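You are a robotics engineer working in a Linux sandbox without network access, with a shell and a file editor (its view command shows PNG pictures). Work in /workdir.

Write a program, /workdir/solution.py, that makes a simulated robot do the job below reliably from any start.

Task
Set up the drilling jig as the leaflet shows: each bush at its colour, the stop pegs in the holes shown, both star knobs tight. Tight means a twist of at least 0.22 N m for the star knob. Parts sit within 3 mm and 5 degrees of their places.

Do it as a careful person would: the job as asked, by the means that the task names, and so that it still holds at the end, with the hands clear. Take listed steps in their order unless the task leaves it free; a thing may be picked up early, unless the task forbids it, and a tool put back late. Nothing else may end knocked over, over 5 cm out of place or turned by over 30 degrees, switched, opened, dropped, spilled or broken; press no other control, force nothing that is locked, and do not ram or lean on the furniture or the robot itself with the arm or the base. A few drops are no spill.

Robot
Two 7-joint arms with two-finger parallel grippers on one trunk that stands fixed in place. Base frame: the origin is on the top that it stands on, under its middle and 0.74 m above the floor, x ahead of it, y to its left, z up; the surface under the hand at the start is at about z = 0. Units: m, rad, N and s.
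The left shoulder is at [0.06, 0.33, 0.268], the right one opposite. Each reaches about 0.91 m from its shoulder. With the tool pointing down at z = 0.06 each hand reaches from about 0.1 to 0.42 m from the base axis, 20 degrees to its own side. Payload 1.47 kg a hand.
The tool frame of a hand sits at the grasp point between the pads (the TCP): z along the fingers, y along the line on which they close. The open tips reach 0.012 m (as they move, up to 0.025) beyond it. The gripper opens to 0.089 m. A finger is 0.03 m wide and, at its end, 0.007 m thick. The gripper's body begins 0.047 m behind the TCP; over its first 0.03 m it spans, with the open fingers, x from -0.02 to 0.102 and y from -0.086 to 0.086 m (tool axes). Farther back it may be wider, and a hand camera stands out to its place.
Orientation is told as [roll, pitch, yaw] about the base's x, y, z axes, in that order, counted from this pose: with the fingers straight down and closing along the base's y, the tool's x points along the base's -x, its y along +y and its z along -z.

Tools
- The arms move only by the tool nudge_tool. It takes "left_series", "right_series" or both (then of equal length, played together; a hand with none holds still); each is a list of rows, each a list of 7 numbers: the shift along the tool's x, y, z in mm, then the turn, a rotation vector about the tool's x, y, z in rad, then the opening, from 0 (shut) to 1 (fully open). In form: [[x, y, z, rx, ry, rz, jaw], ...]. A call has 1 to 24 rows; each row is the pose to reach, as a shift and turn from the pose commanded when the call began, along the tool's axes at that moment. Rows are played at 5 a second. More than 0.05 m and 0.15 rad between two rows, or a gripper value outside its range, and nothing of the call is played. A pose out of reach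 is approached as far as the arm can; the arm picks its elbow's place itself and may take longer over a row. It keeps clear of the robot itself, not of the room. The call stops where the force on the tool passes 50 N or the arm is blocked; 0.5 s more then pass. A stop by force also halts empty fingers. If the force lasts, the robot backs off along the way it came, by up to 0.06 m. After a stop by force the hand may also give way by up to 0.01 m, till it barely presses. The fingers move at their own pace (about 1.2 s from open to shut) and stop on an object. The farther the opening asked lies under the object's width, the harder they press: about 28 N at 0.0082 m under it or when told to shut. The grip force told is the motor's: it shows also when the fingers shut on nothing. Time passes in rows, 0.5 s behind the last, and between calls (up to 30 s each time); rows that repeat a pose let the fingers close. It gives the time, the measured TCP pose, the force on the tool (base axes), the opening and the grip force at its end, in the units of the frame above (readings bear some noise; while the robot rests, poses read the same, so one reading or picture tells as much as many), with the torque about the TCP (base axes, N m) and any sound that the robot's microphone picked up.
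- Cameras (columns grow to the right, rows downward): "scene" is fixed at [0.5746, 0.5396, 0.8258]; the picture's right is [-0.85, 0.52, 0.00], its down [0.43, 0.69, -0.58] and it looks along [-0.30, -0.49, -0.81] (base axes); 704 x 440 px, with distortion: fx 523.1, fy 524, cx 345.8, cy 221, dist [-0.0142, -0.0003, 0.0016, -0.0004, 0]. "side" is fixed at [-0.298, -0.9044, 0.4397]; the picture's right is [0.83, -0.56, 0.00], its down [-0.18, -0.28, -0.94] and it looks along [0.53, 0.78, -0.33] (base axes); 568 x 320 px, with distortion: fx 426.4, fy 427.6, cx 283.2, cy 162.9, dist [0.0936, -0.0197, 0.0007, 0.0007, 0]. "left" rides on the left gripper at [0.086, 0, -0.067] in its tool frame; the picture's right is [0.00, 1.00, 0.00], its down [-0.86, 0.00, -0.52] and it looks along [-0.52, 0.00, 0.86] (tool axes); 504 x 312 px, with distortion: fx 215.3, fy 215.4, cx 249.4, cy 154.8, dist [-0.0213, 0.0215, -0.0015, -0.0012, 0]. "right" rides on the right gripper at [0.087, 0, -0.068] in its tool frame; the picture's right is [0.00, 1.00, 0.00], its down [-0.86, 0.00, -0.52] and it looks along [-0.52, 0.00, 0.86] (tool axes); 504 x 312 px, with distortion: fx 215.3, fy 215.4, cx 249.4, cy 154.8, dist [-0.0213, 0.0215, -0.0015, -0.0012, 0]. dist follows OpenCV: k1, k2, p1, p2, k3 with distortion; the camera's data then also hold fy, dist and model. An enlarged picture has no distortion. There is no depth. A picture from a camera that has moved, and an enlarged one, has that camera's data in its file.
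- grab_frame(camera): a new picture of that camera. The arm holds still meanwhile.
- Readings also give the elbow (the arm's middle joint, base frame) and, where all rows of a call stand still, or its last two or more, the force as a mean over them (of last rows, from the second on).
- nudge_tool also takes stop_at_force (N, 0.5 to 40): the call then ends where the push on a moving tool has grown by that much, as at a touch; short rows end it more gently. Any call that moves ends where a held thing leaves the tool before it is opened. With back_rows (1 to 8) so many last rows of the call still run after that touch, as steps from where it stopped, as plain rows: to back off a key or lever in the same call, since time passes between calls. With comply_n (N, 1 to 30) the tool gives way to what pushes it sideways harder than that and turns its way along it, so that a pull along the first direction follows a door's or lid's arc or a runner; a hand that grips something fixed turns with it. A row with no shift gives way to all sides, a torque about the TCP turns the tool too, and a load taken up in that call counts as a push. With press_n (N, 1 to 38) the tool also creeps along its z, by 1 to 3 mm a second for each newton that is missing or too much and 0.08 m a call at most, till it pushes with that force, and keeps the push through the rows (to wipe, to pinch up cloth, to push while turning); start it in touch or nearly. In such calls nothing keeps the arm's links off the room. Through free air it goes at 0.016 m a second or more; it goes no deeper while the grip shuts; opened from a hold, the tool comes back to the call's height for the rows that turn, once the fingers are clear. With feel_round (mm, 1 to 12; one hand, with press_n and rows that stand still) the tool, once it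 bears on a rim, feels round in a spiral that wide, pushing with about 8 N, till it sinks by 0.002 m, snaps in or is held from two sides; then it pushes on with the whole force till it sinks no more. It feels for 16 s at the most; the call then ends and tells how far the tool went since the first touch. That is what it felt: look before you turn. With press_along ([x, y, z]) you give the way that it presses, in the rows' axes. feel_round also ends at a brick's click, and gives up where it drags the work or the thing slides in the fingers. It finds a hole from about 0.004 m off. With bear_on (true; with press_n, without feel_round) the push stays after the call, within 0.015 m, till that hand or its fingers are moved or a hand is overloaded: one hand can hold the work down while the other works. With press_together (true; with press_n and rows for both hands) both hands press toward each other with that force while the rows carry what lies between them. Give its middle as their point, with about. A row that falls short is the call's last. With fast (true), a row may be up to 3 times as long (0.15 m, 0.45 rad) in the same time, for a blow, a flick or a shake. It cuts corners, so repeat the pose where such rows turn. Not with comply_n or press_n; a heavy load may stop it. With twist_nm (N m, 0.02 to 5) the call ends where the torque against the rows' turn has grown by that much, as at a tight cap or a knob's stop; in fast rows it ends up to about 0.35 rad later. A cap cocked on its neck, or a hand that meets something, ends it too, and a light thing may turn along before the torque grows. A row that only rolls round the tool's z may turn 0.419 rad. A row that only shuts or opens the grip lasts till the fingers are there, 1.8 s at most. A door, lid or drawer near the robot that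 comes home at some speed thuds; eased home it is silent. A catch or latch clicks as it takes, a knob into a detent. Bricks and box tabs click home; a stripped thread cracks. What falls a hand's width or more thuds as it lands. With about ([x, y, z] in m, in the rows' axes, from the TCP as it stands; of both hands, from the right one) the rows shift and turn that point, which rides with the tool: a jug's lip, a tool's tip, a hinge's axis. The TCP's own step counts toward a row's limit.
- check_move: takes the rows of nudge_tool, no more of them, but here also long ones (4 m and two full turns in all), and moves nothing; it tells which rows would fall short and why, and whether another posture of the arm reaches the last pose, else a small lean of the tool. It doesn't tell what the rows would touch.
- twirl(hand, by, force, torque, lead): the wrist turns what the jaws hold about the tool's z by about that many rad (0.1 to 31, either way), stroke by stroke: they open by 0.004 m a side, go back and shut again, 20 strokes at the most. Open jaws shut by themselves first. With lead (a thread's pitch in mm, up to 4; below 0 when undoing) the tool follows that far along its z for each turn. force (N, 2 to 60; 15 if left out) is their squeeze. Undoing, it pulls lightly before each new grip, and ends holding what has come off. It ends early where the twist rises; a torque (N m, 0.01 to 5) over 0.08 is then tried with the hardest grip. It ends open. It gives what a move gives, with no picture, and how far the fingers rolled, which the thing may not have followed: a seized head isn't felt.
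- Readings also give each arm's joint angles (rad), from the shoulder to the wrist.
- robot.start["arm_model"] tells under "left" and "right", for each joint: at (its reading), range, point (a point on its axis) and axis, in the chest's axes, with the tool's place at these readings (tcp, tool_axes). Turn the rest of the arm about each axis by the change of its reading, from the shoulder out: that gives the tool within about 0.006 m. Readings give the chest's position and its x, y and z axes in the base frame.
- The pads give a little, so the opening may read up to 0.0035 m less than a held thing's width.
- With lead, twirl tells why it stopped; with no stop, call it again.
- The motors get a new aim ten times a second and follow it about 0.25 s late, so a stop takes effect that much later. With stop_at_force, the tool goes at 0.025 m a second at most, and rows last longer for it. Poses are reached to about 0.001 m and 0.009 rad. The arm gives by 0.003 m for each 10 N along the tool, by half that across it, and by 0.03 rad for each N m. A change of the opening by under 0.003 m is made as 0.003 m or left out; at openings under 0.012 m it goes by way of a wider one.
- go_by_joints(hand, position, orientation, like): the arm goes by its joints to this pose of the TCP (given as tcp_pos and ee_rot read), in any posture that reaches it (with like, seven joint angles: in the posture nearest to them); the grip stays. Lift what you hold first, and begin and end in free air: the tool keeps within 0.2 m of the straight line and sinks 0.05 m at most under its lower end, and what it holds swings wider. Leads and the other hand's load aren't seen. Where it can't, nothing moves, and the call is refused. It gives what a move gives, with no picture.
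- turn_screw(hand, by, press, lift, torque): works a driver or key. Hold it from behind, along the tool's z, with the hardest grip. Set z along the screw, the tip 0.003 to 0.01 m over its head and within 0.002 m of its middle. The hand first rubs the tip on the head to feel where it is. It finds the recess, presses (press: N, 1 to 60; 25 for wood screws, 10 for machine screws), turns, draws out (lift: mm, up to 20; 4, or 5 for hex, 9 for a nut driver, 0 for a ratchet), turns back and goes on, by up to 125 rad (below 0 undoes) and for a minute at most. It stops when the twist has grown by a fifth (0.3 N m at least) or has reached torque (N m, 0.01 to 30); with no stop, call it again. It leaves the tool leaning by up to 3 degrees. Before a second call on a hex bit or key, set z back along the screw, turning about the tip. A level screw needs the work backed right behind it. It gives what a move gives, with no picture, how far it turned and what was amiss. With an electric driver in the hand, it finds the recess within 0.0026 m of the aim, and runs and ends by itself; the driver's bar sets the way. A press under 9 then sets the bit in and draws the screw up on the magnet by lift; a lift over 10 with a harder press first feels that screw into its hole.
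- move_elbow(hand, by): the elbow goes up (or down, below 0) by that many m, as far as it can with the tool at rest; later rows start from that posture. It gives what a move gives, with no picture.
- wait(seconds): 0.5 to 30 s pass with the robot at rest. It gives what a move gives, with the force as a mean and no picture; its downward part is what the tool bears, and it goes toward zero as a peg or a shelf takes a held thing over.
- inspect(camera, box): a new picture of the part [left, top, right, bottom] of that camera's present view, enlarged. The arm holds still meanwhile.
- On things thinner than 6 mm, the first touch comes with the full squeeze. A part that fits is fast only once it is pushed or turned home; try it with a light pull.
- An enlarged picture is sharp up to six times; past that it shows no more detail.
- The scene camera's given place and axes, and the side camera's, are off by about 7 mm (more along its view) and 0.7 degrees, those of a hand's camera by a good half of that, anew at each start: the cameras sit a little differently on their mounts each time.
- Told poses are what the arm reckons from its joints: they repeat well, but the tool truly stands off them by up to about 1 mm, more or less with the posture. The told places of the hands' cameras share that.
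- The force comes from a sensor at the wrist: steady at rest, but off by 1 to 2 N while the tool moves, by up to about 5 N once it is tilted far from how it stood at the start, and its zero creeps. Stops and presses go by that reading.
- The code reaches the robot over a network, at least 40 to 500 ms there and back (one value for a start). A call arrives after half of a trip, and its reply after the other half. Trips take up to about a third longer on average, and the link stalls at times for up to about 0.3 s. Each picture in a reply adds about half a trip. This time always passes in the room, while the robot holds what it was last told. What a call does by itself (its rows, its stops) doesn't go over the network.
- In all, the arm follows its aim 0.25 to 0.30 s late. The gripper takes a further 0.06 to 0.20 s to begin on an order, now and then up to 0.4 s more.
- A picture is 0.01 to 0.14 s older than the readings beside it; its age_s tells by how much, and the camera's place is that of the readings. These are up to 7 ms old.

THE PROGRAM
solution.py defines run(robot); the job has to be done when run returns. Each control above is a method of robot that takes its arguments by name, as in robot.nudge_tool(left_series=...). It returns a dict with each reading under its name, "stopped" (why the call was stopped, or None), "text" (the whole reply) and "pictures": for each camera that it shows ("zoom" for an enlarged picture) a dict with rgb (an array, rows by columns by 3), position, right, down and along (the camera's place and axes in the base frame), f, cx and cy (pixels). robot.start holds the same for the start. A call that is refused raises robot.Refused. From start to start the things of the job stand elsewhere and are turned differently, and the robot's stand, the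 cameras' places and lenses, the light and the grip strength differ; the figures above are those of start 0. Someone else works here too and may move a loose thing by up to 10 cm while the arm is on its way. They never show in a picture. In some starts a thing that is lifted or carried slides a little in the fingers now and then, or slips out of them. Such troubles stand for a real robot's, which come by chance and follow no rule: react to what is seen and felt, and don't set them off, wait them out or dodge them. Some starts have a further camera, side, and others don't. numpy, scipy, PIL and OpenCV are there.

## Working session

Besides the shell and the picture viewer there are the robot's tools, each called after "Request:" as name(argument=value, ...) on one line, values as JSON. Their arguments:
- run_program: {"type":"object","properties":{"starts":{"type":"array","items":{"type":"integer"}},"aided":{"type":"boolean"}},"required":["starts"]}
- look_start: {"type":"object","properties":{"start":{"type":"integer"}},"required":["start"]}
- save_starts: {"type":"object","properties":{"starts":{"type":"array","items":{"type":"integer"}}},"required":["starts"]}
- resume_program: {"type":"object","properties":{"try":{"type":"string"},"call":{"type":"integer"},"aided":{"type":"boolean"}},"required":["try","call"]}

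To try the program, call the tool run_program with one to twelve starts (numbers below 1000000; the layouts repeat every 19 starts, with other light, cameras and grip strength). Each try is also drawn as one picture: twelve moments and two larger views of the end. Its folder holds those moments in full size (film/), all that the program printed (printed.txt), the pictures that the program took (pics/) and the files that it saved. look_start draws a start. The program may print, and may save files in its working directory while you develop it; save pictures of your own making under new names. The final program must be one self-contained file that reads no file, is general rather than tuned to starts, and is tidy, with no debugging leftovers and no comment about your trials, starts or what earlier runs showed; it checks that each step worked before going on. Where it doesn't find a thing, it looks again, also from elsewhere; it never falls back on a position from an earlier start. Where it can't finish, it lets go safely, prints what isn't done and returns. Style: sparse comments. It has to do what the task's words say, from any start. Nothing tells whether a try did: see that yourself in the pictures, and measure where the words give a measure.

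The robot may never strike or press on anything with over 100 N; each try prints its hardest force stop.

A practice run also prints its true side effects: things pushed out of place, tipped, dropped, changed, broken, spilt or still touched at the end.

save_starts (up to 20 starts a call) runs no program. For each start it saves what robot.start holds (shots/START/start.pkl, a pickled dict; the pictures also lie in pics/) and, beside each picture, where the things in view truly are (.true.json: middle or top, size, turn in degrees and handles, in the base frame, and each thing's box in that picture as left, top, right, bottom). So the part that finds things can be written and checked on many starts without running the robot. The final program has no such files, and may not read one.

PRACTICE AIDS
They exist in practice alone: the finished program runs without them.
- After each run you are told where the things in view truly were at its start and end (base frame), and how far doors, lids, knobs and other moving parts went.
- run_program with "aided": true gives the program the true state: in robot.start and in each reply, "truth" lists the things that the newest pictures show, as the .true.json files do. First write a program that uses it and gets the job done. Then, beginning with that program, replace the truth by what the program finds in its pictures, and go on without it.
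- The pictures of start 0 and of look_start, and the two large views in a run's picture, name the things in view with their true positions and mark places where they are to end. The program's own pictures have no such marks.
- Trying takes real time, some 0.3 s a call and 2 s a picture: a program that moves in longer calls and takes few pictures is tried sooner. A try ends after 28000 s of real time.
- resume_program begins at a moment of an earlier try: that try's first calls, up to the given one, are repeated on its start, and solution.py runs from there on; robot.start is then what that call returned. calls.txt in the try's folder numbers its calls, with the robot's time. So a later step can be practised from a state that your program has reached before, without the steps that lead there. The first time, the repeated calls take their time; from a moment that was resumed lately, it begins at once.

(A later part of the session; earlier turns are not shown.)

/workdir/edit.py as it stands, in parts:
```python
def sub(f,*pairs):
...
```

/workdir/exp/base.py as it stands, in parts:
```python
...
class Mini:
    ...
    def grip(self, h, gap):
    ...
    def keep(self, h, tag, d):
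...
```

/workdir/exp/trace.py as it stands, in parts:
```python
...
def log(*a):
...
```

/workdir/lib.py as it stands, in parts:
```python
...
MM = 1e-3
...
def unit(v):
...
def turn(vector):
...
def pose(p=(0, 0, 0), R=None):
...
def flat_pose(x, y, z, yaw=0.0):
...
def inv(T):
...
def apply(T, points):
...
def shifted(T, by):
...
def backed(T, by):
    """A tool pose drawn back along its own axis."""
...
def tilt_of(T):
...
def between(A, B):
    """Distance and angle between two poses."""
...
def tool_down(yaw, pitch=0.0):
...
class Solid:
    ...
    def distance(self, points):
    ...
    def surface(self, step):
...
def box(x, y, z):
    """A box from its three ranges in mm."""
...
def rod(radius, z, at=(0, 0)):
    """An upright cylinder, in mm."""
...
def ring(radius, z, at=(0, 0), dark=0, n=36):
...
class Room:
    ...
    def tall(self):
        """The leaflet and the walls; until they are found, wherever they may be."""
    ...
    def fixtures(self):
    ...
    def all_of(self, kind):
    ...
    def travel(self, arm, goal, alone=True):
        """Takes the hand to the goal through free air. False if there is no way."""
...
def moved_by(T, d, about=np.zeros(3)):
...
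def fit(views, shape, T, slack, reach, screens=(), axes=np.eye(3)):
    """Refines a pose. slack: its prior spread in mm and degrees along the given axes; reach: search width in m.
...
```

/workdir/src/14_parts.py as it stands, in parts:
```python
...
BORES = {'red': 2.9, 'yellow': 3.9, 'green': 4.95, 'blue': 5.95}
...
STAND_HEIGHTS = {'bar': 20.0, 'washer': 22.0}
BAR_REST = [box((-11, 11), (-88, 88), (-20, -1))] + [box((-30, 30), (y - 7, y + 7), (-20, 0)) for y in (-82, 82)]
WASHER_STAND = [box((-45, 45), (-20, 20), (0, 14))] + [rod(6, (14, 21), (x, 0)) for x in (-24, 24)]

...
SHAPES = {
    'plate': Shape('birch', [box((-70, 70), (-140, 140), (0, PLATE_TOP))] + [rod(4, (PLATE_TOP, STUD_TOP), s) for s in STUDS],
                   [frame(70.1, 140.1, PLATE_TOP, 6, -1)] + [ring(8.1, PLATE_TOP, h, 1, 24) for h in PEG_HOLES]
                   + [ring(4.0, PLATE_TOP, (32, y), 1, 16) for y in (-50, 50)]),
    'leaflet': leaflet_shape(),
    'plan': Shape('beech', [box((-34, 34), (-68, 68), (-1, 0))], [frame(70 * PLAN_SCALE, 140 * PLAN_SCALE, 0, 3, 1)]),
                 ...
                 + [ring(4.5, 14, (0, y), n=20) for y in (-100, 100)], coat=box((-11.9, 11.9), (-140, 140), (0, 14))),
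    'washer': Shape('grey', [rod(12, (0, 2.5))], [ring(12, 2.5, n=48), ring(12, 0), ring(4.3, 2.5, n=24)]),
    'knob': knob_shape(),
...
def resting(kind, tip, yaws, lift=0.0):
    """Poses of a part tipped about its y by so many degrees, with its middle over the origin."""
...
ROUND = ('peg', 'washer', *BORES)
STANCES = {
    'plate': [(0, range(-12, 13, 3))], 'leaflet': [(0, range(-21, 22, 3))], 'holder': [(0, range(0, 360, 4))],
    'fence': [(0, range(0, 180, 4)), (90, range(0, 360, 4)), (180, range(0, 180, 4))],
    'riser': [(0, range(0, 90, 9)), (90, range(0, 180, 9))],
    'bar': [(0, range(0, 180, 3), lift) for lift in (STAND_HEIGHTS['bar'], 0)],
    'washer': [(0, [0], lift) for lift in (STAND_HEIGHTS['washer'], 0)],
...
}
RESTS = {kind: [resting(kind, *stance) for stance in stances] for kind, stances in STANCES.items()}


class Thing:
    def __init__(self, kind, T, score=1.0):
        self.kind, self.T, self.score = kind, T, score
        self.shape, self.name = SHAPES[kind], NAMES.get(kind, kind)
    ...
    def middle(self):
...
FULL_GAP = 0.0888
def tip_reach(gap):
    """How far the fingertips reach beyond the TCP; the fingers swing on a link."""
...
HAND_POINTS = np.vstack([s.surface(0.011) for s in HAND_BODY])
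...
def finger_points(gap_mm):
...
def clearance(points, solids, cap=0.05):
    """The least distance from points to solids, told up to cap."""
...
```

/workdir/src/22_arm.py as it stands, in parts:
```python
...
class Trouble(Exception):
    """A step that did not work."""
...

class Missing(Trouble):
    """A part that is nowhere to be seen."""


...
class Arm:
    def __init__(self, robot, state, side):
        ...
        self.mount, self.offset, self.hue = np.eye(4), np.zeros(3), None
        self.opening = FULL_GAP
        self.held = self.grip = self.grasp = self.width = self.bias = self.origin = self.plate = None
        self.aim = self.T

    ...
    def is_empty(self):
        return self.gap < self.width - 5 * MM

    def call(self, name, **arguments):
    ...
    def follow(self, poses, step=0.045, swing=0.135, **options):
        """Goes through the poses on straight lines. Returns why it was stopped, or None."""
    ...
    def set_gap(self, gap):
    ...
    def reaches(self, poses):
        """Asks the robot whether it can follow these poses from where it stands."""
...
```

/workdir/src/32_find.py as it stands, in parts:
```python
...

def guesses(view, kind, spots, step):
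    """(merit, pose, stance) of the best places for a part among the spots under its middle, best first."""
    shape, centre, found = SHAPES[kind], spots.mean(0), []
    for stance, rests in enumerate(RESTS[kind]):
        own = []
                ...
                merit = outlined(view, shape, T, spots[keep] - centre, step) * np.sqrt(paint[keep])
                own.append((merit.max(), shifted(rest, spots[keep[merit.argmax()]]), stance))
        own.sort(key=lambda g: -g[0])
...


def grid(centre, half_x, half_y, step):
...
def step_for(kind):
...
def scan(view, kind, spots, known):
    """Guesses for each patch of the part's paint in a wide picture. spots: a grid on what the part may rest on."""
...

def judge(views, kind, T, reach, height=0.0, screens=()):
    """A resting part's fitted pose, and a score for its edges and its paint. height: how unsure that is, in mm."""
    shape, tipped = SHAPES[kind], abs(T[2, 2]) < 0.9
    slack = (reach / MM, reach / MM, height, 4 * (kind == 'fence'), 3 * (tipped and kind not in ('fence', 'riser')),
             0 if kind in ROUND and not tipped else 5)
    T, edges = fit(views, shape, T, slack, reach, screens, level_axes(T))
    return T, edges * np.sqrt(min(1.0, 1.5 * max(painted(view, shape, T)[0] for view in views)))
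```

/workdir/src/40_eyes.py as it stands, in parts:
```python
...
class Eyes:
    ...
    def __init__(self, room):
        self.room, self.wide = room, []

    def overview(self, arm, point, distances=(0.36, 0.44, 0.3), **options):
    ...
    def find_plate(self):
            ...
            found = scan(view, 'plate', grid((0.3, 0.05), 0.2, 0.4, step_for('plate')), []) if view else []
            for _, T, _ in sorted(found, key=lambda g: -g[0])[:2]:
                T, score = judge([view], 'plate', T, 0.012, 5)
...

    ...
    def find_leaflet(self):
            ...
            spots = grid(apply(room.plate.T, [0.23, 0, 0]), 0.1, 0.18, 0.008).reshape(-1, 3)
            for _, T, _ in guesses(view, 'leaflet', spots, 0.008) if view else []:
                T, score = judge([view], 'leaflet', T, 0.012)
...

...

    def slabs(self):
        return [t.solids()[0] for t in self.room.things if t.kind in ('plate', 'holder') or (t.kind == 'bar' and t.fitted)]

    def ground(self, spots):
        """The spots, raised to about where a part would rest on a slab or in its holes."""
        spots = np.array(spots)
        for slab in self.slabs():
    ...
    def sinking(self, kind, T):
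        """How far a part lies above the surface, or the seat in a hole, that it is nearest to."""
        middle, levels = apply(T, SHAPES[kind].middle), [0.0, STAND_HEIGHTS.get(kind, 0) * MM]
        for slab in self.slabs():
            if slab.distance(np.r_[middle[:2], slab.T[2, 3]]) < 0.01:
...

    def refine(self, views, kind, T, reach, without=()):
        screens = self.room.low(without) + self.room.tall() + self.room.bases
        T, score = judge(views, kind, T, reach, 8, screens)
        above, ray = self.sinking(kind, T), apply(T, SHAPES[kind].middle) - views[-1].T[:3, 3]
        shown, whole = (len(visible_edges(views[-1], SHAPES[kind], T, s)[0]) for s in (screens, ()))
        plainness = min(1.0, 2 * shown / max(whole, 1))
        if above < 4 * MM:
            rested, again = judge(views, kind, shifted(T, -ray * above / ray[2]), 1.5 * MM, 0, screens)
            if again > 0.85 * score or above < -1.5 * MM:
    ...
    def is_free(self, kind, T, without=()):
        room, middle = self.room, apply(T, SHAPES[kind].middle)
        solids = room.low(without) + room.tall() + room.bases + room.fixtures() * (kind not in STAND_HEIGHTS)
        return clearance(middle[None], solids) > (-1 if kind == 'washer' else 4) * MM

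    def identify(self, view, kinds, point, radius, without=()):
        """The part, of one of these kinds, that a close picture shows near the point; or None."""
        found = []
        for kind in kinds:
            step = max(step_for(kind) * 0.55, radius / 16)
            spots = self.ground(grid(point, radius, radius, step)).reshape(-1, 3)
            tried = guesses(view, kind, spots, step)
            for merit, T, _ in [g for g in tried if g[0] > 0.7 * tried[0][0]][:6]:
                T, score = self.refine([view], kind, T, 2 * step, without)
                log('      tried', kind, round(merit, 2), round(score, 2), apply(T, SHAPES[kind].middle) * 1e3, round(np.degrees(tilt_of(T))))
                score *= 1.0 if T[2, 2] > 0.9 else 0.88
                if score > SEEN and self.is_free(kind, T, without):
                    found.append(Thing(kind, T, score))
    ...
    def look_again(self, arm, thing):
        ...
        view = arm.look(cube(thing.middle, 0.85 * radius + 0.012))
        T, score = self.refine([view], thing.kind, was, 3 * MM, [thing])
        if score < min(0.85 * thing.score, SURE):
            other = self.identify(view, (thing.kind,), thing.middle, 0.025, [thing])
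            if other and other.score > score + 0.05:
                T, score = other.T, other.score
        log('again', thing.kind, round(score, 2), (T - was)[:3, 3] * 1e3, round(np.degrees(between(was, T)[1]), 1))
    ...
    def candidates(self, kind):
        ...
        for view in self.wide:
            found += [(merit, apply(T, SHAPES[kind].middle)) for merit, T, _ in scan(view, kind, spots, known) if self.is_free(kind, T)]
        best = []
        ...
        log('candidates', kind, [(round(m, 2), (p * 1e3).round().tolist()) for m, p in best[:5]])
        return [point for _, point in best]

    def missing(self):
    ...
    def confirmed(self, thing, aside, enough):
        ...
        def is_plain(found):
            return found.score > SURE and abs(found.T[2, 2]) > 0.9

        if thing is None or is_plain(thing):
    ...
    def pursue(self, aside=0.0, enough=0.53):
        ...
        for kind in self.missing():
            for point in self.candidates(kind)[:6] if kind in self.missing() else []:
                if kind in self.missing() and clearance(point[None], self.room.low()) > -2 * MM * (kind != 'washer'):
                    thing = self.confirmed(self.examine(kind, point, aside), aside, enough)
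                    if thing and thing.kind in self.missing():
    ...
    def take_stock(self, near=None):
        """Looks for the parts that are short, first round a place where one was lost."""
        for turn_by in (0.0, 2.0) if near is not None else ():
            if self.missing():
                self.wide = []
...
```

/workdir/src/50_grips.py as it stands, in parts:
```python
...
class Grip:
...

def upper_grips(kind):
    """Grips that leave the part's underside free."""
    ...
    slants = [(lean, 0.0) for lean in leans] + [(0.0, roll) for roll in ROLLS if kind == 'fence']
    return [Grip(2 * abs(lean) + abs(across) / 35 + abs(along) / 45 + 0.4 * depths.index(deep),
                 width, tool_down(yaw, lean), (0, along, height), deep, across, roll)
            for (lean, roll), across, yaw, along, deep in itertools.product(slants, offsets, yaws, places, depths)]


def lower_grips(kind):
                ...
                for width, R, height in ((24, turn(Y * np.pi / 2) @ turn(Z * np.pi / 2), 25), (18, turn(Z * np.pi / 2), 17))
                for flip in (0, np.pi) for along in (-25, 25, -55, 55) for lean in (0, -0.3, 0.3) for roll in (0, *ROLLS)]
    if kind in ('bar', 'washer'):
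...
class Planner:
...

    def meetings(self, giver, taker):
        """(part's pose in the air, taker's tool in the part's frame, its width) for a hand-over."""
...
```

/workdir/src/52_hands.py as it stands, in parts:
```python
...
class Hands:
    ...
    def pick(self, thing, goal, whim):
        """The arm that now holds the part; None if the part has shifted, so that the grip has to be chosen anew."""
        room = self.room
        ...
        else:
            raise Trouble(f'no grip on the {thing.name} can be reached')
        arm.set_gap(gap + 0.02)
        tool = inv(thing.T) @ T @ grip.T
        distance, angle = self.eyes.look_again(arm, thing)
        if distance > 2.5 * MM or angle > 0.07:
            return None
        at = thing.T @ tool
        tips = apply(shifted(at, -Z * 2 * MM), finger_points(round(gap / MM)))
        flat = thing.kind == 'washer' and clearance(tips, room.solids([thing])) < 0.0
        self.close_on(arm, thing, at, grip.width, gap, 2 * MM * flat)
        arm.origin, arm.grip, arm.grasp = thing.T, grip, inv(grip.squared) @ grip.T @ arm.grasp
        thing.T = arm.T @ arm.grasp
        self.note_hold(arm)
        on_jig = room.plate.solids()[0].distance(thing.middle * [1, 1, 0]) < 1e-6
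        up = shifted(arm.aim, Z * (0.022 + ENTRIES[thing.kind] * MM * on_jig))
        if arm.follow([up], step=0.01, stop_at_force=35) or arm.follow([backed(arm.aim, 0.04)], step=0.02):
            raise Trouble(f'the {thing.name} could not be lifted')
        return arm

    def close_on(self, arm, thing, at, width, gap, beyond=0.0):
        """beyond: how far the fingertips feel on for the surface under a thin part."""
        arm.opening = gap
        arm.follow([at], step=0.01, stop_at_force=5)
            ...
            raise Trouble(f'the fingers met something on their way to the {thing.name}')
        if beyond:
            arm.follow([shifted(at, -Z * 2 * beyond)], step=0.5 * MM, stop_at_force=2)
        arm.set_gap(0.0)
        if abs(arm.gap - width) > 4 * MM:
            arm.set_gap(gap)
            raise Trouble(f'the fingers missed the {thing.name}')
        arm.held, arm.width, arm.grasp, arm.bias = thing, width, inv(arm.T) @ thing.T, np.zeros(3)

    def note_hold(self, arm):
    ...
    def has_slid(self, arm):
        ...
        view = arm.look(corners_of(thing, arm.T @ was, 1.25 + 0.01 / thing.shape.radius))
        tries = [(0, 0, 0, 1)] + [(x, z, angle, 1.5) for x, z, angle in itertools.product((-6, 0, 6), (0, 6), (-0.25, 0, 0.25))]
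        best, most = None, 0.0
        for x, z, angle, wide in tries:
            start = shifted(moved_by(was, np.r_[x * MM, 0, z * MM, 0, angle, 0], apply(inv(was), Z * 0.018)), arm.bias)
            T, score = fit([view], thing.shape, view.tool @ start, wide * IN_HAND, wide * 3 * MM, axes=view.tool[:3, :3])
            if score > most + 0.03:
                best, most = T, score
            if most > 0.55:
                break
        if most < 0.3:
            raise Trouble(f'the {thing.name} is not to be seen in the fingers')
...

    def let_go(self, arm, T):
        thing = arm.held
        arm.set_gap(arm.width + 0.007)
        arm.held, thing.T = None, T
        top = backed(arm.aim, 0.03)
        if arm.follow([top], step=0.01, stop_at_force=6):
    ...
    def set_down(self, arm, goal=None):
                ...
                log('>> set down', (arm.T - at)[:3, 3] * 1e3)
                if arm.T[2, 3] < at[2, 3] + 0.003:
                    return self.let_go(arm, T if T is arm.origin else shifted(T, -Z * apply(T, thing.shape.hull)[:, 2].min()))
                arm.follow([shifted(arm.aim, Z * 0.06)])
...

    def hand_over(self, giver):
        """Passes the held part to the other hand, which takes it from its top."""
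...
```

```bash
cd /workdir && cat exp/e20.py; cat t33.py | head -40; cat t35.py; cat t31.py
```

```text
def run(robot):
    room = Room(robot); arm = room.arms[0]
    def washers():
        r = arm.call('grab_frame', camera='left')
        return [np.array(t['centre']) for t in r['truth'] if t['name'] == 'wide washer' and t['tilt'] in (0, 180)]
    def over(p, z, yaw=np.pi):
        return pose((p[0], p[1], z), tool_down(yaw))
    arm.follow([shifted(arm.T, Z * 0.1)])
    T = over((0.29, 0.33), 0.25); arm.go_by_joints(T, arm.chain.posture(T))
    w = max(washers(), key=lambda p: p[1]); log('washer', w)
    arm.set_gap(0.038); arm.follow([over(w, 0.1)]); arm.follow([over(w, w[2] + 0.0215)], step=0.01, stop_at_force=5); arm.set_gap(0.013)
    arm.follow([over(w, 0.1)], step=0.02)
    spot = np.array([0.25, 0.44, 0])
    rng = np.random.default_rng(1)
    def put():
        arm.follow([over(spot, 0.06)]); arm.follow([over(spot, 0.027)], step=0.01, stop_at_force=3); arm.set_gap(0.038); arm.follow([over(spot, 0.1)])
    arm.follow([over(spot, 0.1)]); put()
    variants_ = [(0, 0), (0, 20), (5, 20), (10, 20), (5, 13), (10, 13), (16, 13)]
    for i in range(35):
        extra, opening = variants_[i % 7]
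        ws = [p for p in washers() if p[2] < 0.003]
        if not ws or np.linalg.norm(ws[0] - spot) > 0.06: log('LOST', ws); break
        yaw = np.pi + rng.uniform(-1, 1); p = ws[0] + [*rng.normal(0, 0.0005, 2), 0]
        arm.set_gap(0.038); arm.follow([over(p, 0.06, yaw)]); arm.follow([over(p, 0.026, yaw)], step=0.01, stop_at_force=5)
        arm.follow([over(p, 0.022, yaw)], step=0.0005, stop_at_force=2); z0 = arm.T[2, 3]
        if extra: arm.follow([shifted(arm.aim, -Z * extra * MM)], step=0.003)
        z1, f1 = arm.T[2, 3], arm.force[2]
        arm.set_gap(opening * MM); g1, z2, f2 = arm.gap, arm.T[2, 3], arm.force.copy()
        s = arm.follow([over(p, 0.05, yaw)], step=0.01, stop_at_force=35); arm.nudge([arm.aim] * 2)
        log('TRIAL', extra, opening, 'touch %.1f pressed %.1f (%.1f N) closed %.1f' % (z0 * 1e3, z1 * 1e3, f1, z2 * 1e3), f2, 'gap %.1f -> %.1f' % (g1 * 1e3, arm.gap * 1e3), s)
        if arm.gap > 0.0215: put()
        else: arm.set_gap(0.038); arm.follow([over(p, 0.1)])
    arm.follow([shifted(arm.aim, Z * 0.1)])
from dv import *
import time
room,E=room_of('021_start150',None)
f=Thing('fence',None)
v=view_of('021_start150',34); f=E.identify(v,('fence',),np.array([.49,-.054,.01]),0.028); room.things.append(f)
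print(f.T, room.leaflet)
P=Planner(room)
for along in (-66,-60,-50,-40,-25,0,25,40,50,60):
  row=[]
  for roll in (0,0.12,0.24,-0.12,-0.24):
    best=-99
    for flip in (0,np.pi):
      for lean in (0,-0.3,0.3):
       for deep in (5,1):
        g=Grip(0,24,turn(Y*np.pi/2)@turn(Z*np.pi/2)@turn(Z*flip)@turn(X*roll*np.cos(flip))@turn(Y*lean),(0,along,25),deep)
        for T in variants('fence',f.T):
            at=T@g.T
            if at[2,2]<-0.5 and apply(at,finger_points(32))[:,2].min()>0.0007: best=max(best,hand_room(at,0.032,room.solids([f])[1:])*1e3)
    row.append(best)
  print(along,np.array(row))
from dv import *
import time,collections
G={'fence':(32,0,5),'riser':(10,100,18),'bar':(10,0,48),'washer':(10,100,62),'knob':(10,100,64.5),'peg':(-42,80,4),**dict.fromkeys(BORES,(10,54,48.5))}
rng=np.random.default_rng(int(sys.argv[1])); stat=collections.defaultdict(lambda:[0,0,0.]); t00=time.time()
runs=['021_start%d'%s for s in (133,136,139,140,141,142,143,145,147,150)]
cases=[('peg',2),('peg',1),('blue',2),('blue',1),('blue',0),('knob',0),('knob',1),('knob',2),('riser',0),('riser',1),('washer',1),('fence',0),('fence',1)]
while time.time()-t00<float(sys.argv[2]):
  run=rng.choice(runs); room,E=room_of(run,None); P=Planner(room)
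  for kind,st in cases:
    sol=room.solids()[1:]
    while True:
        T=flat_pose(rng.uniform(.1,.6),room.plate.T[1,3]+rng.uniform(-.4,.4),0,rng.uniform(0,6.3))@RESTS[kind][st][0]
        th=Thing(kind,T); pts=np.vstack([s.surface(0.004) for s in th.solids()]); c=clearance(pts,sol)
        if 0<c<0.004 and (T[0,3]<room.leaflet[0,3]+0.02 or abs(T[1,3]-room.leaflet[1,3])>0.21) and min(np.linalg.norm(T[:2,3]-a.base[:2]) for a in room.arms)>0.11: break
    room.things.append(th); goal=room.plate.T@pose(np.array(G[kind])*MM); t=time.time(); pp=P.plans(th,goal,0); dt=time.time()-t
    s=stat[kind,st]; s[0]+=1; s[1]+=not pp; s[2]=max(s[2],dt)
    if not pp:
        near=[('leaflet',room.card()),('pole',POLE),('base',room.bases),('fix',room.fixtures())]+[(t.kind,t.solids()) for t in room.things[:-1]]
        print('none',run[-3:],kind,st,(th.middle*1e3).round(),round(np.degrees(yaw_of(level_axes(T)))),[(n,round(clearance(pts,x)*1e3)) for n,x in near if clearance(pts,x)<0.025],flush=True)
    room.things.pop()
for k,s in stat.items(): print(k,s[0],'none',s[1],'tmax %.1f'%s[2])
from dv import *
import dv
for run in sys.argv[1:]:
    room,E=room_of(run); view_of(run,0); S=dv._C[run]; out=[]
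    stock=[int(l.split()[3]) for l in open(f'runs/{run}/log.txt').read().split('STOCK')[0].split('\n') if 'picture' in l][-1]
    for i,s in enumerate(S):
        if not s['tag'].endswith('examine') or s['data']['f']/215.3<2.2 or (i>stock and run!='021_start147'): continue
        v=view_of(run,i); p=v.on_level(np.array([v.width/2,v.height/2]),0.015)
        t=E.identify(v,RIVALS,p,0.022)
        if t:
            c=[(np.linalg.norm(apply(t.T,[0,0,TNAMES[x['name']][1]*MM])-x['centre']),x['tilt']) for x in v.truth if TNAMES.get(x['name'],(0,))[0]==t.kind]
            d,tl=min(c,default=(9,0)); out.append(f"{i}:{t.kind} {t.score:.2f}"+(f' t{np.degrees(tilt_of(t.T)):.0f}' if tilt_of(t.T)>0.1 else '')+(f' BAD({d*1e3:.0f})' if d>0.003 or abs(tl-np.degrees(tilt_of(t.T)))>10 else ''))
    print(run,' | '.join(out),flush=True)
```

```bash
cd /workdir && grep -h ">> pressed" runs/0{18,19,20,21,22}_*/log.txt | awk '{k=$3; if(k!="peg"&&k!="washer"&&k!="riser"&&k!="fence"&&k!="bar")k="bush"; v[k]=v[k]" "$4} END{for(k in v)print k":"v[k]}' | fold -w 200; grep -h ">> seen washer" runs/0{18,19,20,21,22}_*/log.txt | awk '{printf "%s ",$4}'; echo; cp -r src src_ctx6
```

```text
washer: 0.1 0.0
bush: -0.1 -0.1 -0.2 0.5 -0.5 -0.6 -0.6 -0.5 0.3 -0.3 -0.2 -0.3 0.2 0.3 0.0 -0.1 -0.3 -0.2 0.0 -0.3 -0.7 -0.7 -0.3 -0.3 0.0 -0.3 -0.1 -0.2 -0.2 0.0 -0.1 -0.1 -0.6 -0.9 -0.8 -0.8 0.2 0.5 0.1 0.1 -0.4 0
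.1 0.2 -0.1 0.2 0.1 0.2 -0.1 -0.2 0.1 0.0 -0.1 -0.1 0.1 0.2 0.1 0.7 -0.1 0.1 -0.1 -0.1 0.1 -0.1 0.0 0.0 -0.2 -0.2 -0.1 -0.1 -0.2 -0.2 0.2 1.8
peg: -0.1 -0.3 -0.6 -0.5 -0.5 -0.3 0.0 -0.3 -0.1 -0.2 -0.7 -0.5 -0.2 -0.5 -0.7 -1.2 -1.3 -0.2 0.0 0.0 -0.2 -0.3 -0.1 -0.7 -0.1 -0.1 -0.2 -0.3 -0.3 -0.3 -0.2 -0.2 -0.3 -0.1
0.64 0.83 0.59 0.55 0.83 0.63 0.43 0.9 0.63 0.85 0.65 0.76 0.8 0.82 0.83 0.86 0.4 0.5 0.53 0.51 0.95 0.81 0.88 0.92 0.92 0.69 0.75 0.5 0.79 0.0 0.0 0.27 0.54 0.82 0.6 0.78 0.82 0.61 0.81 0.94 0.67 
```

```bash
cd /workdir && cat > ed.py <<'E'
from edit import sub
sub('src/22_arm.py',
"        self.opening = FULL_GAP\n", "        self.opening, self.shallow = FULL_GAP, False\n",
"        return self.gap < self.width - 5 * MM\n", "        return self.gap < self.width - (3 if self.shallow else 5) * MM\n")

sub('src/14_parts.py',
"WASHER_STAND = [box((-45, 45), (-20, 20), (0, 14))] + [rod(6, (14, 21), (x, 0)) for x in (-24, 24)]",
"WASHER_STAND = [box((-45, 45), (-20, 20), (0, 12))] + [rod(6, (12, 21), (x, 0)) for x in (-24, 24)]",
"[ring(12, 2.5, n=48), ring(12, 0), ring(4.3, 2.5, n=24)]),", "[ring(12, 2.5, n=48), ring(12, 0), ring(4.3, 2.5, n=24), ring(4.3, 0, n=24)]),",
"RESTS = {kind: [resting(kind, *stance) for stance in stances] for kind, stances in STANCES.items()}\n",
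"""RESTS = {kind: [resting(kind, *stance) for stance in stances] for kind, stances in STANCES.items()}
# A part that has fallen may also lean on something.
LEANS = {kind: [resting(kind, tip, range(0, 360, 24)) for tip in tips]
         for kind, tips in {'washer': (18, 40, 65, 90), 'knob': (22, 115, 155), 'riser': (18, 45, 72),
                            **dict.fromkeys(('peg', *BORES), (18, 50, 115, 155))}.items()}
""")

sub('src/32_find.py',
"def guesses(view, kind, spots, step):", "def guesses(view, kind, spots, step, stances=RESTS):",
'''"""(merit, pose, stance) of the best''', '''"""(merit, pose) of the best''',
"    for stance, rests in enumerate(RESTS[kind]):", "    for rests in stances.get(kind, ()):",
"spots[keep[merit.argmax()]]), stance))", "spots[keep[merit.argmax()]])))",
'''def judge(views, kind, T, reach, height=0.0, screens=()):
    """A resting part's fitted pose, and a score for its edges and its paint. height: how unsure that is, in mm."""
    shape, tipped = SHAPES[kind], abs(T[2, 2]) < 0.9
    slack = (reach / MM, reach / MM, height, 4 * (kind == 'fence'), 3 * (tipped and kind not in ('fence', 'riser')),
             0 if kind in ROUND and not tipped else 5)
''',
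'''def judge(views, kind, T, reach, height=0.0, screens=(), leaning=False):
    """A resting part's fitted pose, and a score for its edges and its paint. height: how unsure that is, in mm."""
    shape, tipped = SHAPES[kind], abs(T[2, 2]) < 0.9
    swing = 4 * (kind == 'fence'), 3 * (tipped and kind not in ('fence', 'riser')), 0 if kind in ROUND and not tipped else 5
    slack = (reach / MM, reach / MM, height, *((9, 9, 9) if leaning else swing))
''')

sub('src/40_eyes.py',
"        self.room, self.wide = room, []\n", "        self.room, self.wide, self.after_fall = room, [], False\n",
"            for _, T, _ in sorted(found, key=lambda g: -g[0])[:2]:", "            for _, T in sorted(found, key=lambda g: -g[0])[:2]:",
"            for _, T, _ in guesses(view, 'leaflet', spots, 0.008) if view else []:", "            for _, T in guesses(view, 'leaflet', spots, 0.008) if view else []:",
'''    def slabs(self):
        return [t.solids()[0] for t in self.room.things if t.kind in ('plate', 'holder') or (t.kind == 'bar' and t.fitted)]
''',
'''    def slabs(self):
        """What a part may lie on."""
        room = self.room
        bare = [s for s in room.fixtures() if not s.round] * self.after_fall
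        return bare + [t.solids()[0] for t in room.things if t.kind in ('plate', 'holder') or (t.kind == 'bar' and t.fitted)]
''',
'''        middle, levels = apply(T, SHAPES[kind].middle), [0.0, STAND_HEIGHTS.get(kind, 0) * MM]
''',
'''        middle, levels = apply(T, SHAPES[kind].middle), [0.0]
        if kind in STAND_HEIGHTS and (kind not in self.room.stands or clearance(middle[None], self.room.stands[kind]) < 0.015):
            levels.append(STAND_HEIGHTS[kind] * MM)
''',
'''    def refine(self, views, kind, T, reach, without=()):
        screens = self.room.low(without) + self.room.tall() + self.room.bases
        T, score = judge(views, kind, T, reach, 8, screens)
''',
'''    def screens(self, without):
        return self.room.low(without) + self.room.tall() + self.room.bases

    def refine(self, views, kind, T, reach, without=(), leaning=False):
        screens = self.screens(without)
        T, score = judge(views, kind, T, reach, 8, screens, leaning)
''',
"        if above < 4 * MM:\n", "        if above < 4 * MM and not leaning:\n",
'''        room, middle = self.room, apply(T, SHAPES[kind].middle)
        solids = room.low(without) + room.tall() + room.bases + room.fixtures() * (kind not in STAND_HEIGHTS)
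        return clearance(middle[None], solids) > (-1 if kind == 'washer' else 4) * MM
''',
'''        room, middle = self.room, apply(T, SHAPES[kind].middle)
        solids = self.screens(without) + room.fixtures() * (kind not in STAND_HEIGHTS)
        twin = any(np.linalg.norm(t.middle - middle) < 0.008 for t in room.all_of(kind) if t not in without)
        return clearance(middle[None], solids) > (-1 if kind == 'washer' else 4) * MM and not twin
''',
'''        for kind in kinds:
            step = max(step_for(kind) * 0.55, radius / 16)
            spots = self.ground(grid(point, radius, radius, step)).reshape(-1, 3)
            tried = guesses(view, kind, spots, step)
            for merit, T, _ in [g for g in tried if g[0] > 0.7 * tried[0][0]][:6]:
                T, score = self.refine([view], kind, T, 2 * step, without)
                log('      tried', kind, round(merit, 2), round(score, 2), apply(T, SHAPES[kind].middle) * 1e3, round(np.degrees(tilt_of(T))))
                score *= 1.0 if T[2, 2] > 0.9 else 0.88
''',
'''        for stances, kind in itertools.product((RESTS, LEANS)[:1 + self.after_fall], kinds):
            if stances is LEANS and any(t.score > SURE for t in found):
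                break
            step = max(step_for(kind) * 0.55, radius / 16)
            spots = self.ground(grid(point, radius, radius, step)).reshape(-1, 3)
            tried = guesses(view, kind, spots, step, stances)
            for merit, T in [g for g in tried if g[0] > 0.7 * tried[0][0]][:6]:
                T, score = self.refine([view], kind, T, 2 * step, without, stances is LEANS)
                log('      tried', kind, round(merit, 2), round(score, 2), apply(T, SHAPES[kind].middle) * 1e3, round(np.degrees(tilt_of(T))))
                score *= 1.0 if T[2, 2] > 0.9 and stances is RESTS else 0.88
''',
'''        T, score = self.refine([view], thing.kind, was, 3 * MM, [thing])
        if score <''',
'''        T, score = self.refine([view], thing.kind, was, 3 * MM, [thing])
        level, as_good = judge([view], thing.kind, was, 3 * MM, 0, self.screens([thing]))
        if as_good > max(score - 0.08, SEEN):
            T, score = level, max(score, as_good)
        if score <''',
"for merit, T, _ in scan(view, kind, spots, known)", "for merit, T in scan(view, kind, spots, known)",
'''        return [point for _, point in best]
''',
'''        return [point for _, point in best[:6]] + self.hideouts() * (kind == 'washer' and self.after_fall)

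    def hideouts(self):
        """Places where a wide picture does not tell a washer from what it lies on."""
        bars = [apply(bar.T, [0, y, 0.014]) for bar in self.room.all_of('bar') if bar.fitted for y in np.linspace(-0.1, 0.1, 6)]
        return [apply(base.T, [x, 0, 0.008]) for base in self.room.stands.get('washer', [])[:1] for x in (-0.022, 0.022)] + bars
''',
"            return found.score > SURE and abs(found.T[2, 2]) > 0.9\n", "            return found.score > SURE and abs(found.T[2, 2]) > 0.97\n",
"            for point in self.candidates(kind)[:6] if kind in self.missing() else []:", "            for point in self.candidates(kind) if kind in self.missing() else []:",
'''                if kind in self.missing() and clearance(point[None], self.room.low()) > -2 * MM * (kind != 'washer'):
''',
'''                if kind in self.missing() and clearance(point[None], self.room.low()) > (-0.5 if kind == 'washer' else -2) * MM:
''',
'''        """Looks for the parts that are short, first round a place where one was lost."""
''',
'''        """Looks for the parts that are short, first round a place where one was lost."""
        self.after_fall = near is not None
''')

sub('src/50_grips.py',
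'''    return [Grip(2 * abs(lean) + abs(across) / 35 + abs(along) / 45 + 0.4 * depths.index(deep),
                 width, tool_down(yaw, lean), (0, along, height), deep, across, roll)
            for (lean, roll), across, yaw, along, deep in itertools.product(slants, offsets, yaws, places, depths)]
''',
'''    grips = [Grip(2 * abs(lean) + abs(across) / 35 + abs(along) / 45 + 0.4 * depths.index(deep),
                  width, tool_down(yaw, lean), (0, along, height), deep, across, roll)
             for (lean, roll), across, yaw, along, deep in itertools.product(slants, offsets, yaws, places, depths)]
    return [grip for grip in grips if can_stand(grip)]
''',
'''def upper_grips(kind):''',
'''def can_stand(grip):
    """Whether the hand can set the part upright on the bench in this grip."""
    fingers = finger_points(round(grip.width / MM))
    return apply(grip.T, HAND_POINTS)[:, 2].min() > 8 * MM and apply(grip.T, fingers)[:, 2].min() > -8 * MM


def upper_grips(kind):''',
"for along in (-25, 25, -55, 55)", "for along in (-25, 25, -73, 73)",
'''    def meetings(self, giver, taker):''',
'''    def drags(self, thing):
        """(arm, tool pose with the shut fingertips on the part's top, shift) to draw a part into the open, best first."""
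        room, skin = self.room, np.vstack([s.surface(0.004) for s in thing.solids()])
        low, top = skin[:, 2].min(), skin[skin[:, 2] > skin[:, 2].max() - MM].mean(0)
        walls = [s for s in room.solids([thing]) if s.surface(1)[:, 2].max() > low + 2.5 * MM]
        least = clearance(skin, walls, 2 * MM) - MM

        def openness(way):
            end = thing.middle + way
            return clearance(end[None], walls, 0.07) - max(0.0, *(0.21 - np.linalg.norm(end - arm.base) for arm in room.arms))

        ways = [length * turn(Z * a) @ X for a in np.arange(16) * np.pi / 8 for length in (0.04, 0.085)[:1 + (low < 3 * MM)]]
        for way in sorted(ways, key=openness, reverse=True)[:12] if least > -4 * MM else ():
            if all(clearance(skin + s * way, walls) >= least for s in np.linspace(0.1, 1, 10)):
                for lean, ahead, arm in itertools.product((0.0, -0.3, 0.3, 0.55, -0.55), (0.0, 0.006), room.arms):
                    R = tool_down(0, lean)
                    tool = pose(-R @ [np.sign(lean) * -0.016, 0, tip_reach(0)], R)
                    turns = [flat_pose(*(top + ahead * unit(way)), a) for a in np.arange(24) * np.pi / 12]
                    for _, T, _ in itertools.islice(self.stands(arm, turns, tool, (0.0,), thing), 3):
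                        if all(next(self.stands(arm, [shifted(T, s * way)], tool, (0.0,), thing), None) for s in (0.3, 0.6, 1)):
                            yield arm, T @ tool, way

    def meetings(self, giver, taker):''')

sub('src/52_hands.py',
'''        """The arm that now holds the part; None if the part has shifted, so that the grip has to be chosen anew."""''',
'''        """The arm that now holds the part; None if the part has shifted, so that the grip has to be chosen anew."""''',
'''            raise Trouble(f'no grip on the {thing.name} can be reached')
''', '''            raise Cornered(f'no grip on the {thing.name} can be reached')
''',
'''        if distance > 2.5 * MM or angle > 0.07:
            return None
        at = thing.T @ tool
        tips = apply(shifted(at, -Z * 2 * MM), finger_points(round(gap / MM)))
        flat = thing.kind == 'washer' and clearance(tips, room.solids([thing])) < 0.0
        self.close_on(arm, thing, at, grip.width, gap, 2 * MM * flat)
''',
'''        at, solids = thing.T @ tool, room.solids([thing])
        if distance > 2.5 * MM or angle > 0.07:
            if distance > 6 * MM or angle > 0.2 or hand_room(at, gap, solids) < 0.6 * MM or not arm.reaches([at]):
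                return None
        tips = apply(shifted(at, -Z * 2 * MM), finger_points(round(gap / MM)))
        self.close_on(arm, thing, at, grip.width, gap, thing.kind == 'washer' and clearance(tips, solids) < 0)
''',
'''        on_jig = room.plate.solids()[0].distance(thing.middle * [1, 1, 0]) < 1e-6
        up = shifted(arm.aim, Z * (0.022 + ENTRIES[thing.kind] * MM * on_jig))
        if arm.follow([up], step=0.01, stop_at_force=35) or arm.follow([backed(arm.aim, 0.04)], step=0.02):
            raise Trouble(f'the {thing.name} could not be lifted')
        return arm

    def close_on(self, arm, thing, at, width, gap, beyond=0.0):
        """beyond: how far the fingertips feel on for the surface under a thin part."""
''',
'''        self.lift(arm)
        return arm

    def lift(self, arm):
        thing = arm.held
        on_jig = self.room.plate.solids()[0].distance(thing.middle * [1, 1, 0]) < 1e-6
        up = shifted(arm.aim, Z * (0.025 + ENTRIES[thing.kind] * MM * on_jig))
        if arm.follow([up], step=0.01, stop_at_force=35) or arm.follow([backed(arm.aim, 0.04)], step=0.02) or arm.is_empty:
            raise Trouble(f'the {thing.name} could not be lifted')

    def close_on(self, arm, thing, at, width, gap, shallow=False):
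        """A shallow grip takes a thin part gently, with the fingertips pressed on what it lies on."""
''',
'''        if beyond:
            arm.follow([shifted(at, -Z * 2 * beyond)], step=0.5 * MM, stop_at_force=2)
        arm.set_gap(0.0)
        if abs(arm.gap - width) > 4 * MM:
            arm.set_gap(gap)
            raise Trouble(f'the fingers missed the {thing.name}')
        arm.held, arm.width, arm.grasp, arm.bias = thing, width, inv(arm.T) @ thing.T, np.zeros(3)
''',
'''        if shallow and arm.follow([shifted(at, -Z * 4 * MM)], step=0.5 * MM, stop_at_force=2):
            arm.follow([shifted(arm.aim, -Z * 5 * MM)], step=3 * MM)
        arm.width, arm.shallow = width, shallow
        arm.set_gap(width - (4 if shallow else 11) * MM)
        if shallow:
            arm.aim, pressing = arm.aim, True
        if arm.is_empty or arm.gap > width + 4 * MM:
            arm.follow([shifted(arm.aim, Z * 6 * MM)] * shallow)
            arm.set_gap(gap)
            raise Trouble(f'the fingers missed the {thing.name}')
        arm.held, arm.grasp, arm.bias = thing, inv(arm.T) @ thing.T, np.zeros(3)
'''.replace('''        if shallow:
            arm.aim, pressing = arm.aim, True
''',''),
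'''        tries = [(0, 0, 0, 1)] + [(x, z, angle, 1.5) for x, z, angle in itertools.product((-6, 0, 6), (0, 6), (-0.25, 0, 0.25))]
        best, most = None, 0.0
        for x, z, angle, wide in tries:
            start = shifted(moved_by(was, np.r_[x * MM, 0, z * MM, 0, angle, 0], apply(inv(was), Z * 0.018)), arm.bias)
            T, score = fit([view], thing.shape, view.tool @ start, wide * IN_HAND, wide * 3 * MM, axes=view.tool[:3, :3])
            if score > most + 0.03:
                best, most = T, score
            if most > 0.55:
                break
''',
'''
        def measure(start, wide=1.0):
            return fit([view], thing.shape, start, wide * IN_HAND, wide * 3 * MM, axes=view.tool[:3, :3])

        best, most = measure(view.tool @ shifted(was, arm.bias))
        if most < 0.8:
            angles = np.linspace(-0.24, 0.24, 7 if thing.shape.radius > 0.05 else 3)
            starts = [moved_by(was, np.r_[x * MM, 0, z * MM, 0, angle, 0], apply(inv(was), Z * 0.018))
                      for x, z, angle in itertools.product((-6, 0, 6), (0, 6), angles)]
            other = max((measure(view.tool @ shifted(start, arm.bias), 1.5) for start in starts), key=lambda f: f[1])
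            other, score = max(other, measure(other[0]), key=lambda f: f[1])
            if score > most + 0.08:
                best, most = other, score
''',
'''    def let_go(self, arm, T):
        thing = arm.held
        arm.set_gap(arm.width + 0.007)
        arm.held, thing.T = None, T
        top''',
'''    def release(self, arm, T):
        arm.set_gap(arm.width + 0.007)
        arm.held.T, arm.held = T, None

    def let_go(self, arm, T):
        thing = arm.held
        self.release(arm, T)
        top''',
'''                arm.follow([shifted(at, Z * 0.004)], step=0.01, stop_at_force=4) \\
''', '''                arm.follow([shifted(at, Z * 0.008)], step=0.01, stop_at_force=4) \\
''',
'''                if arm.T[2, 3] < at[2, 3] + 0.003:
''', '''                if arm.T[2, 3] < at[2, 3] + (0.003 if tilt_of(T) < 0.1 and T is not arm.origin else 0.008):
''',
'''    def hand_over(self, giver):''',
'''    def drag(self, thing):
        """Draws a part that no grip fits into the open, under the shut fingertips."""
        for arm, at, way in itertools.islice(self.planner.drags(thing), 8):
            if self.room.travel(arm, backed(at, 0.06)) and arm.reaches([at, shifted(at, way)]):
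                arm.set_gap(0.0)
                if arm.follow([shifted(at, Z * 0.004)], step=0.01, stop_at_force=3) \\
                        or arm.follow([shifted(at, -Z * 0.004)], step=MM, stop_at_force=2):
                    arm.follow([shifted(arm.aim, -Z * 1.5 * MM)])
                    if between(arm.T, at)[0] < 0.006:
                        arm.follow([shifted(arm.aim, way)], step=0.005, stop_at_force=12)
                        thing.T = shifted(thing.T, (arm.T - at)[:3, 3] * [1, 1, 0])
                log('>> dragged', way * 1e3, (arm.T - at)[:3, 3] * 1e3)
                arm.follow([backed(arm.aim, 0.06)], step=0.02)
                return arm.set_gap(0.05)

    def hand_over(self, giver):''')

sub('src/22_arm.py',
'''class Missing(Trouble):''', '''class Cornered(Trouble):
    """A part that no grip fits where it lies."""


class Missing(Trouble):''')
E
python3 ed.py && ./mk exp/trace.py
```

```text
2246 solution.py
```

```bash
cd /workdir && grep -h ">> probe washer" runs/0{19,20,21,22}_*/log.txt | sed 's/.*depth \([-0-9.]*\).*/\1/' | tr '\n' ' '; echo; grep -h -A1 ">> probe washer" runs/022_*/log.txt | cut -c1-120 | head -5; grep -h ">> probe washer\|>> in washer" runs/021_*/log.txt | cut -c1-90 | head -50
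```

```text
8.7 6.2 9.1 9.2 9.3 9.1 6.4 6.9 9.1 9.6 7.1 0.2 8.8 10.1 0.6 6.0 6.8 6.7 6.7 7.4 6.9 6.8 5.0 5.2 1.3 8.7 8.8 8.7 0.2 4.3 9.2 1.2 9.0 
>> probe washer [0.013 0.303 9.678] depth 1.3 tool x [0.711 0.703]
   #704 r nudge_tool 0.8s t=1203.0 2  p [365.  150.2  97. ] F [-0.1 -0.4  1.7] gap 0.0 
--
>> probe washer [ 0.21 -0.13  2.31] depth 8.7 tool x [ 0.707 -0.707]
   #509 l nudge_tool 14.3s t=893.9 2  p [359.3 256.   87.2] F [-0.3  1.   1.6] gap 24.0 
>> probe washer [-0.234 -0.339  4.605] depth 6.4 tool x [-0.207 -0.871]
>> in washer [-0.334 -0.239  4.705] 4.6 x err 0.31 y err 0.27
>> probe washer [ 0.373 -0.228  4.067] depth 6.9 tool x [ 0.486 -0.821]
>> in washer [ 0.373 -0.128  4.067] 4.1 x err 0.3 y err -0.26
>> probe washer [ 0.684 -0.391  1.921] depth 9.1 tool x [ 0.71  -0.704]
>> in washer [ 0.484 -0.291  2.021] 1.9 x err 0.55 y err -0.13
>> probe washer [ 0.404 -0.428  1.4  ] depth 9.6 tool x [ 0.713 -0.701]
>> in washer [ 0.204 -0.428  1.5  ] 1.4 x err 0.45 y err 0.16
>> probe washer [ 0.461 -0.253  3.936] depth 7.1 tool x [ 0.922 -0.247]
>> in washer [ 0.561 -0.253  4.036] 3.9 x err 0.61 y err 0.1
>> probe washer [ 1.052 -0.894 10.847] depth 0.2 tool x [ 0.706 -0.709]
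>> in washer [-1.548  1.406  0.447] 0.4 x err -2.09 y err 0.1
>> probe washer [0.334 0.055 2.195] depth 8.8 tool x [ 0.866 -0.5  ]
>> in washer [0.334 0.155 2.195] 2.2 x err 0.21 y err -0.3
>> probe washer [-0.486  0.53   0.915] depth 10.1 tool x [ 0.708 -0.706]
>> in washer [-0.886  1.03   1.015] 0.9 x err -1.35 y err -0.1
>> probe washer [ 1.882 -0.251 10.389] depth 0.6 tool x [ 0.868 -0.229]
>> in washer [-1.018  1.249  5.389] 5.3 x err -1.3 y err -0.95
>> probe washer [ 0.143 -0.498  4.993] depth 6.0 tool x [ 0.253 -0.919]
>> in washer [ 0.243 -0.498  5.093] 5.0 x err 0.54 y err -0.1
>> probe washer [0.102 0.188 4.247] depth 6.8 tool x [ 0.776 -0.448]
>> in washer [0.102 0.088 4.347] 4.2 x err 0.04 y err -0.13
>> probe washer [ 0.052 -0.303  4.293] depth 6.7 tool x [ 0.444 -0.784]
>> in washer [ 0.052 -0.303  4.393] 4.3 x err 0.29 y err 0.1
>> probe washer [ 0.082 -0.249  4.334] depth 6.7 tool x [ 0.922 -0.245]
>> in washer [ 0.082 -0.249  4.434] 4.3 x err 0.14 y err 0.22
>> probe washer [-0.133 -0.325  3.605] depth 7.4 tool x [ 0.7   -0.698]
>> in washer [-0.133 -0.325  3.705] 3.6 x err 0.14 y err 0.32
>> probe washer [ 0.198 -0.33   4.056] depth 6.9 tool x [ 0.827 -0.48 ]
>> in washer [ 0.198 -0.33   4.156] 4.1 x err 0.34 y err 0.19
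>> probe washer [-0.025  0.117  4.193] depth 6.8 tool x [ 0.474 -0.831]
>> in washer [-0.025  0.117  4.193] 4.2 x err -0.11 y err -0.04
>> probe washer [-0.122  0.044  6.039] depth 5.0 tool x [0.673 0.677]
>> in washer [-0.122  0.044  6.139] 6.0 x err -0.05 y err -0.12
>> probe washer [-0.614  0.508  5.75 ] depth 5.2 tool x [ 0.231 -0.871]
>> in washer [-0.614  0.508  5.85 ] 5.8 x err -0.65 y err 0.46
```

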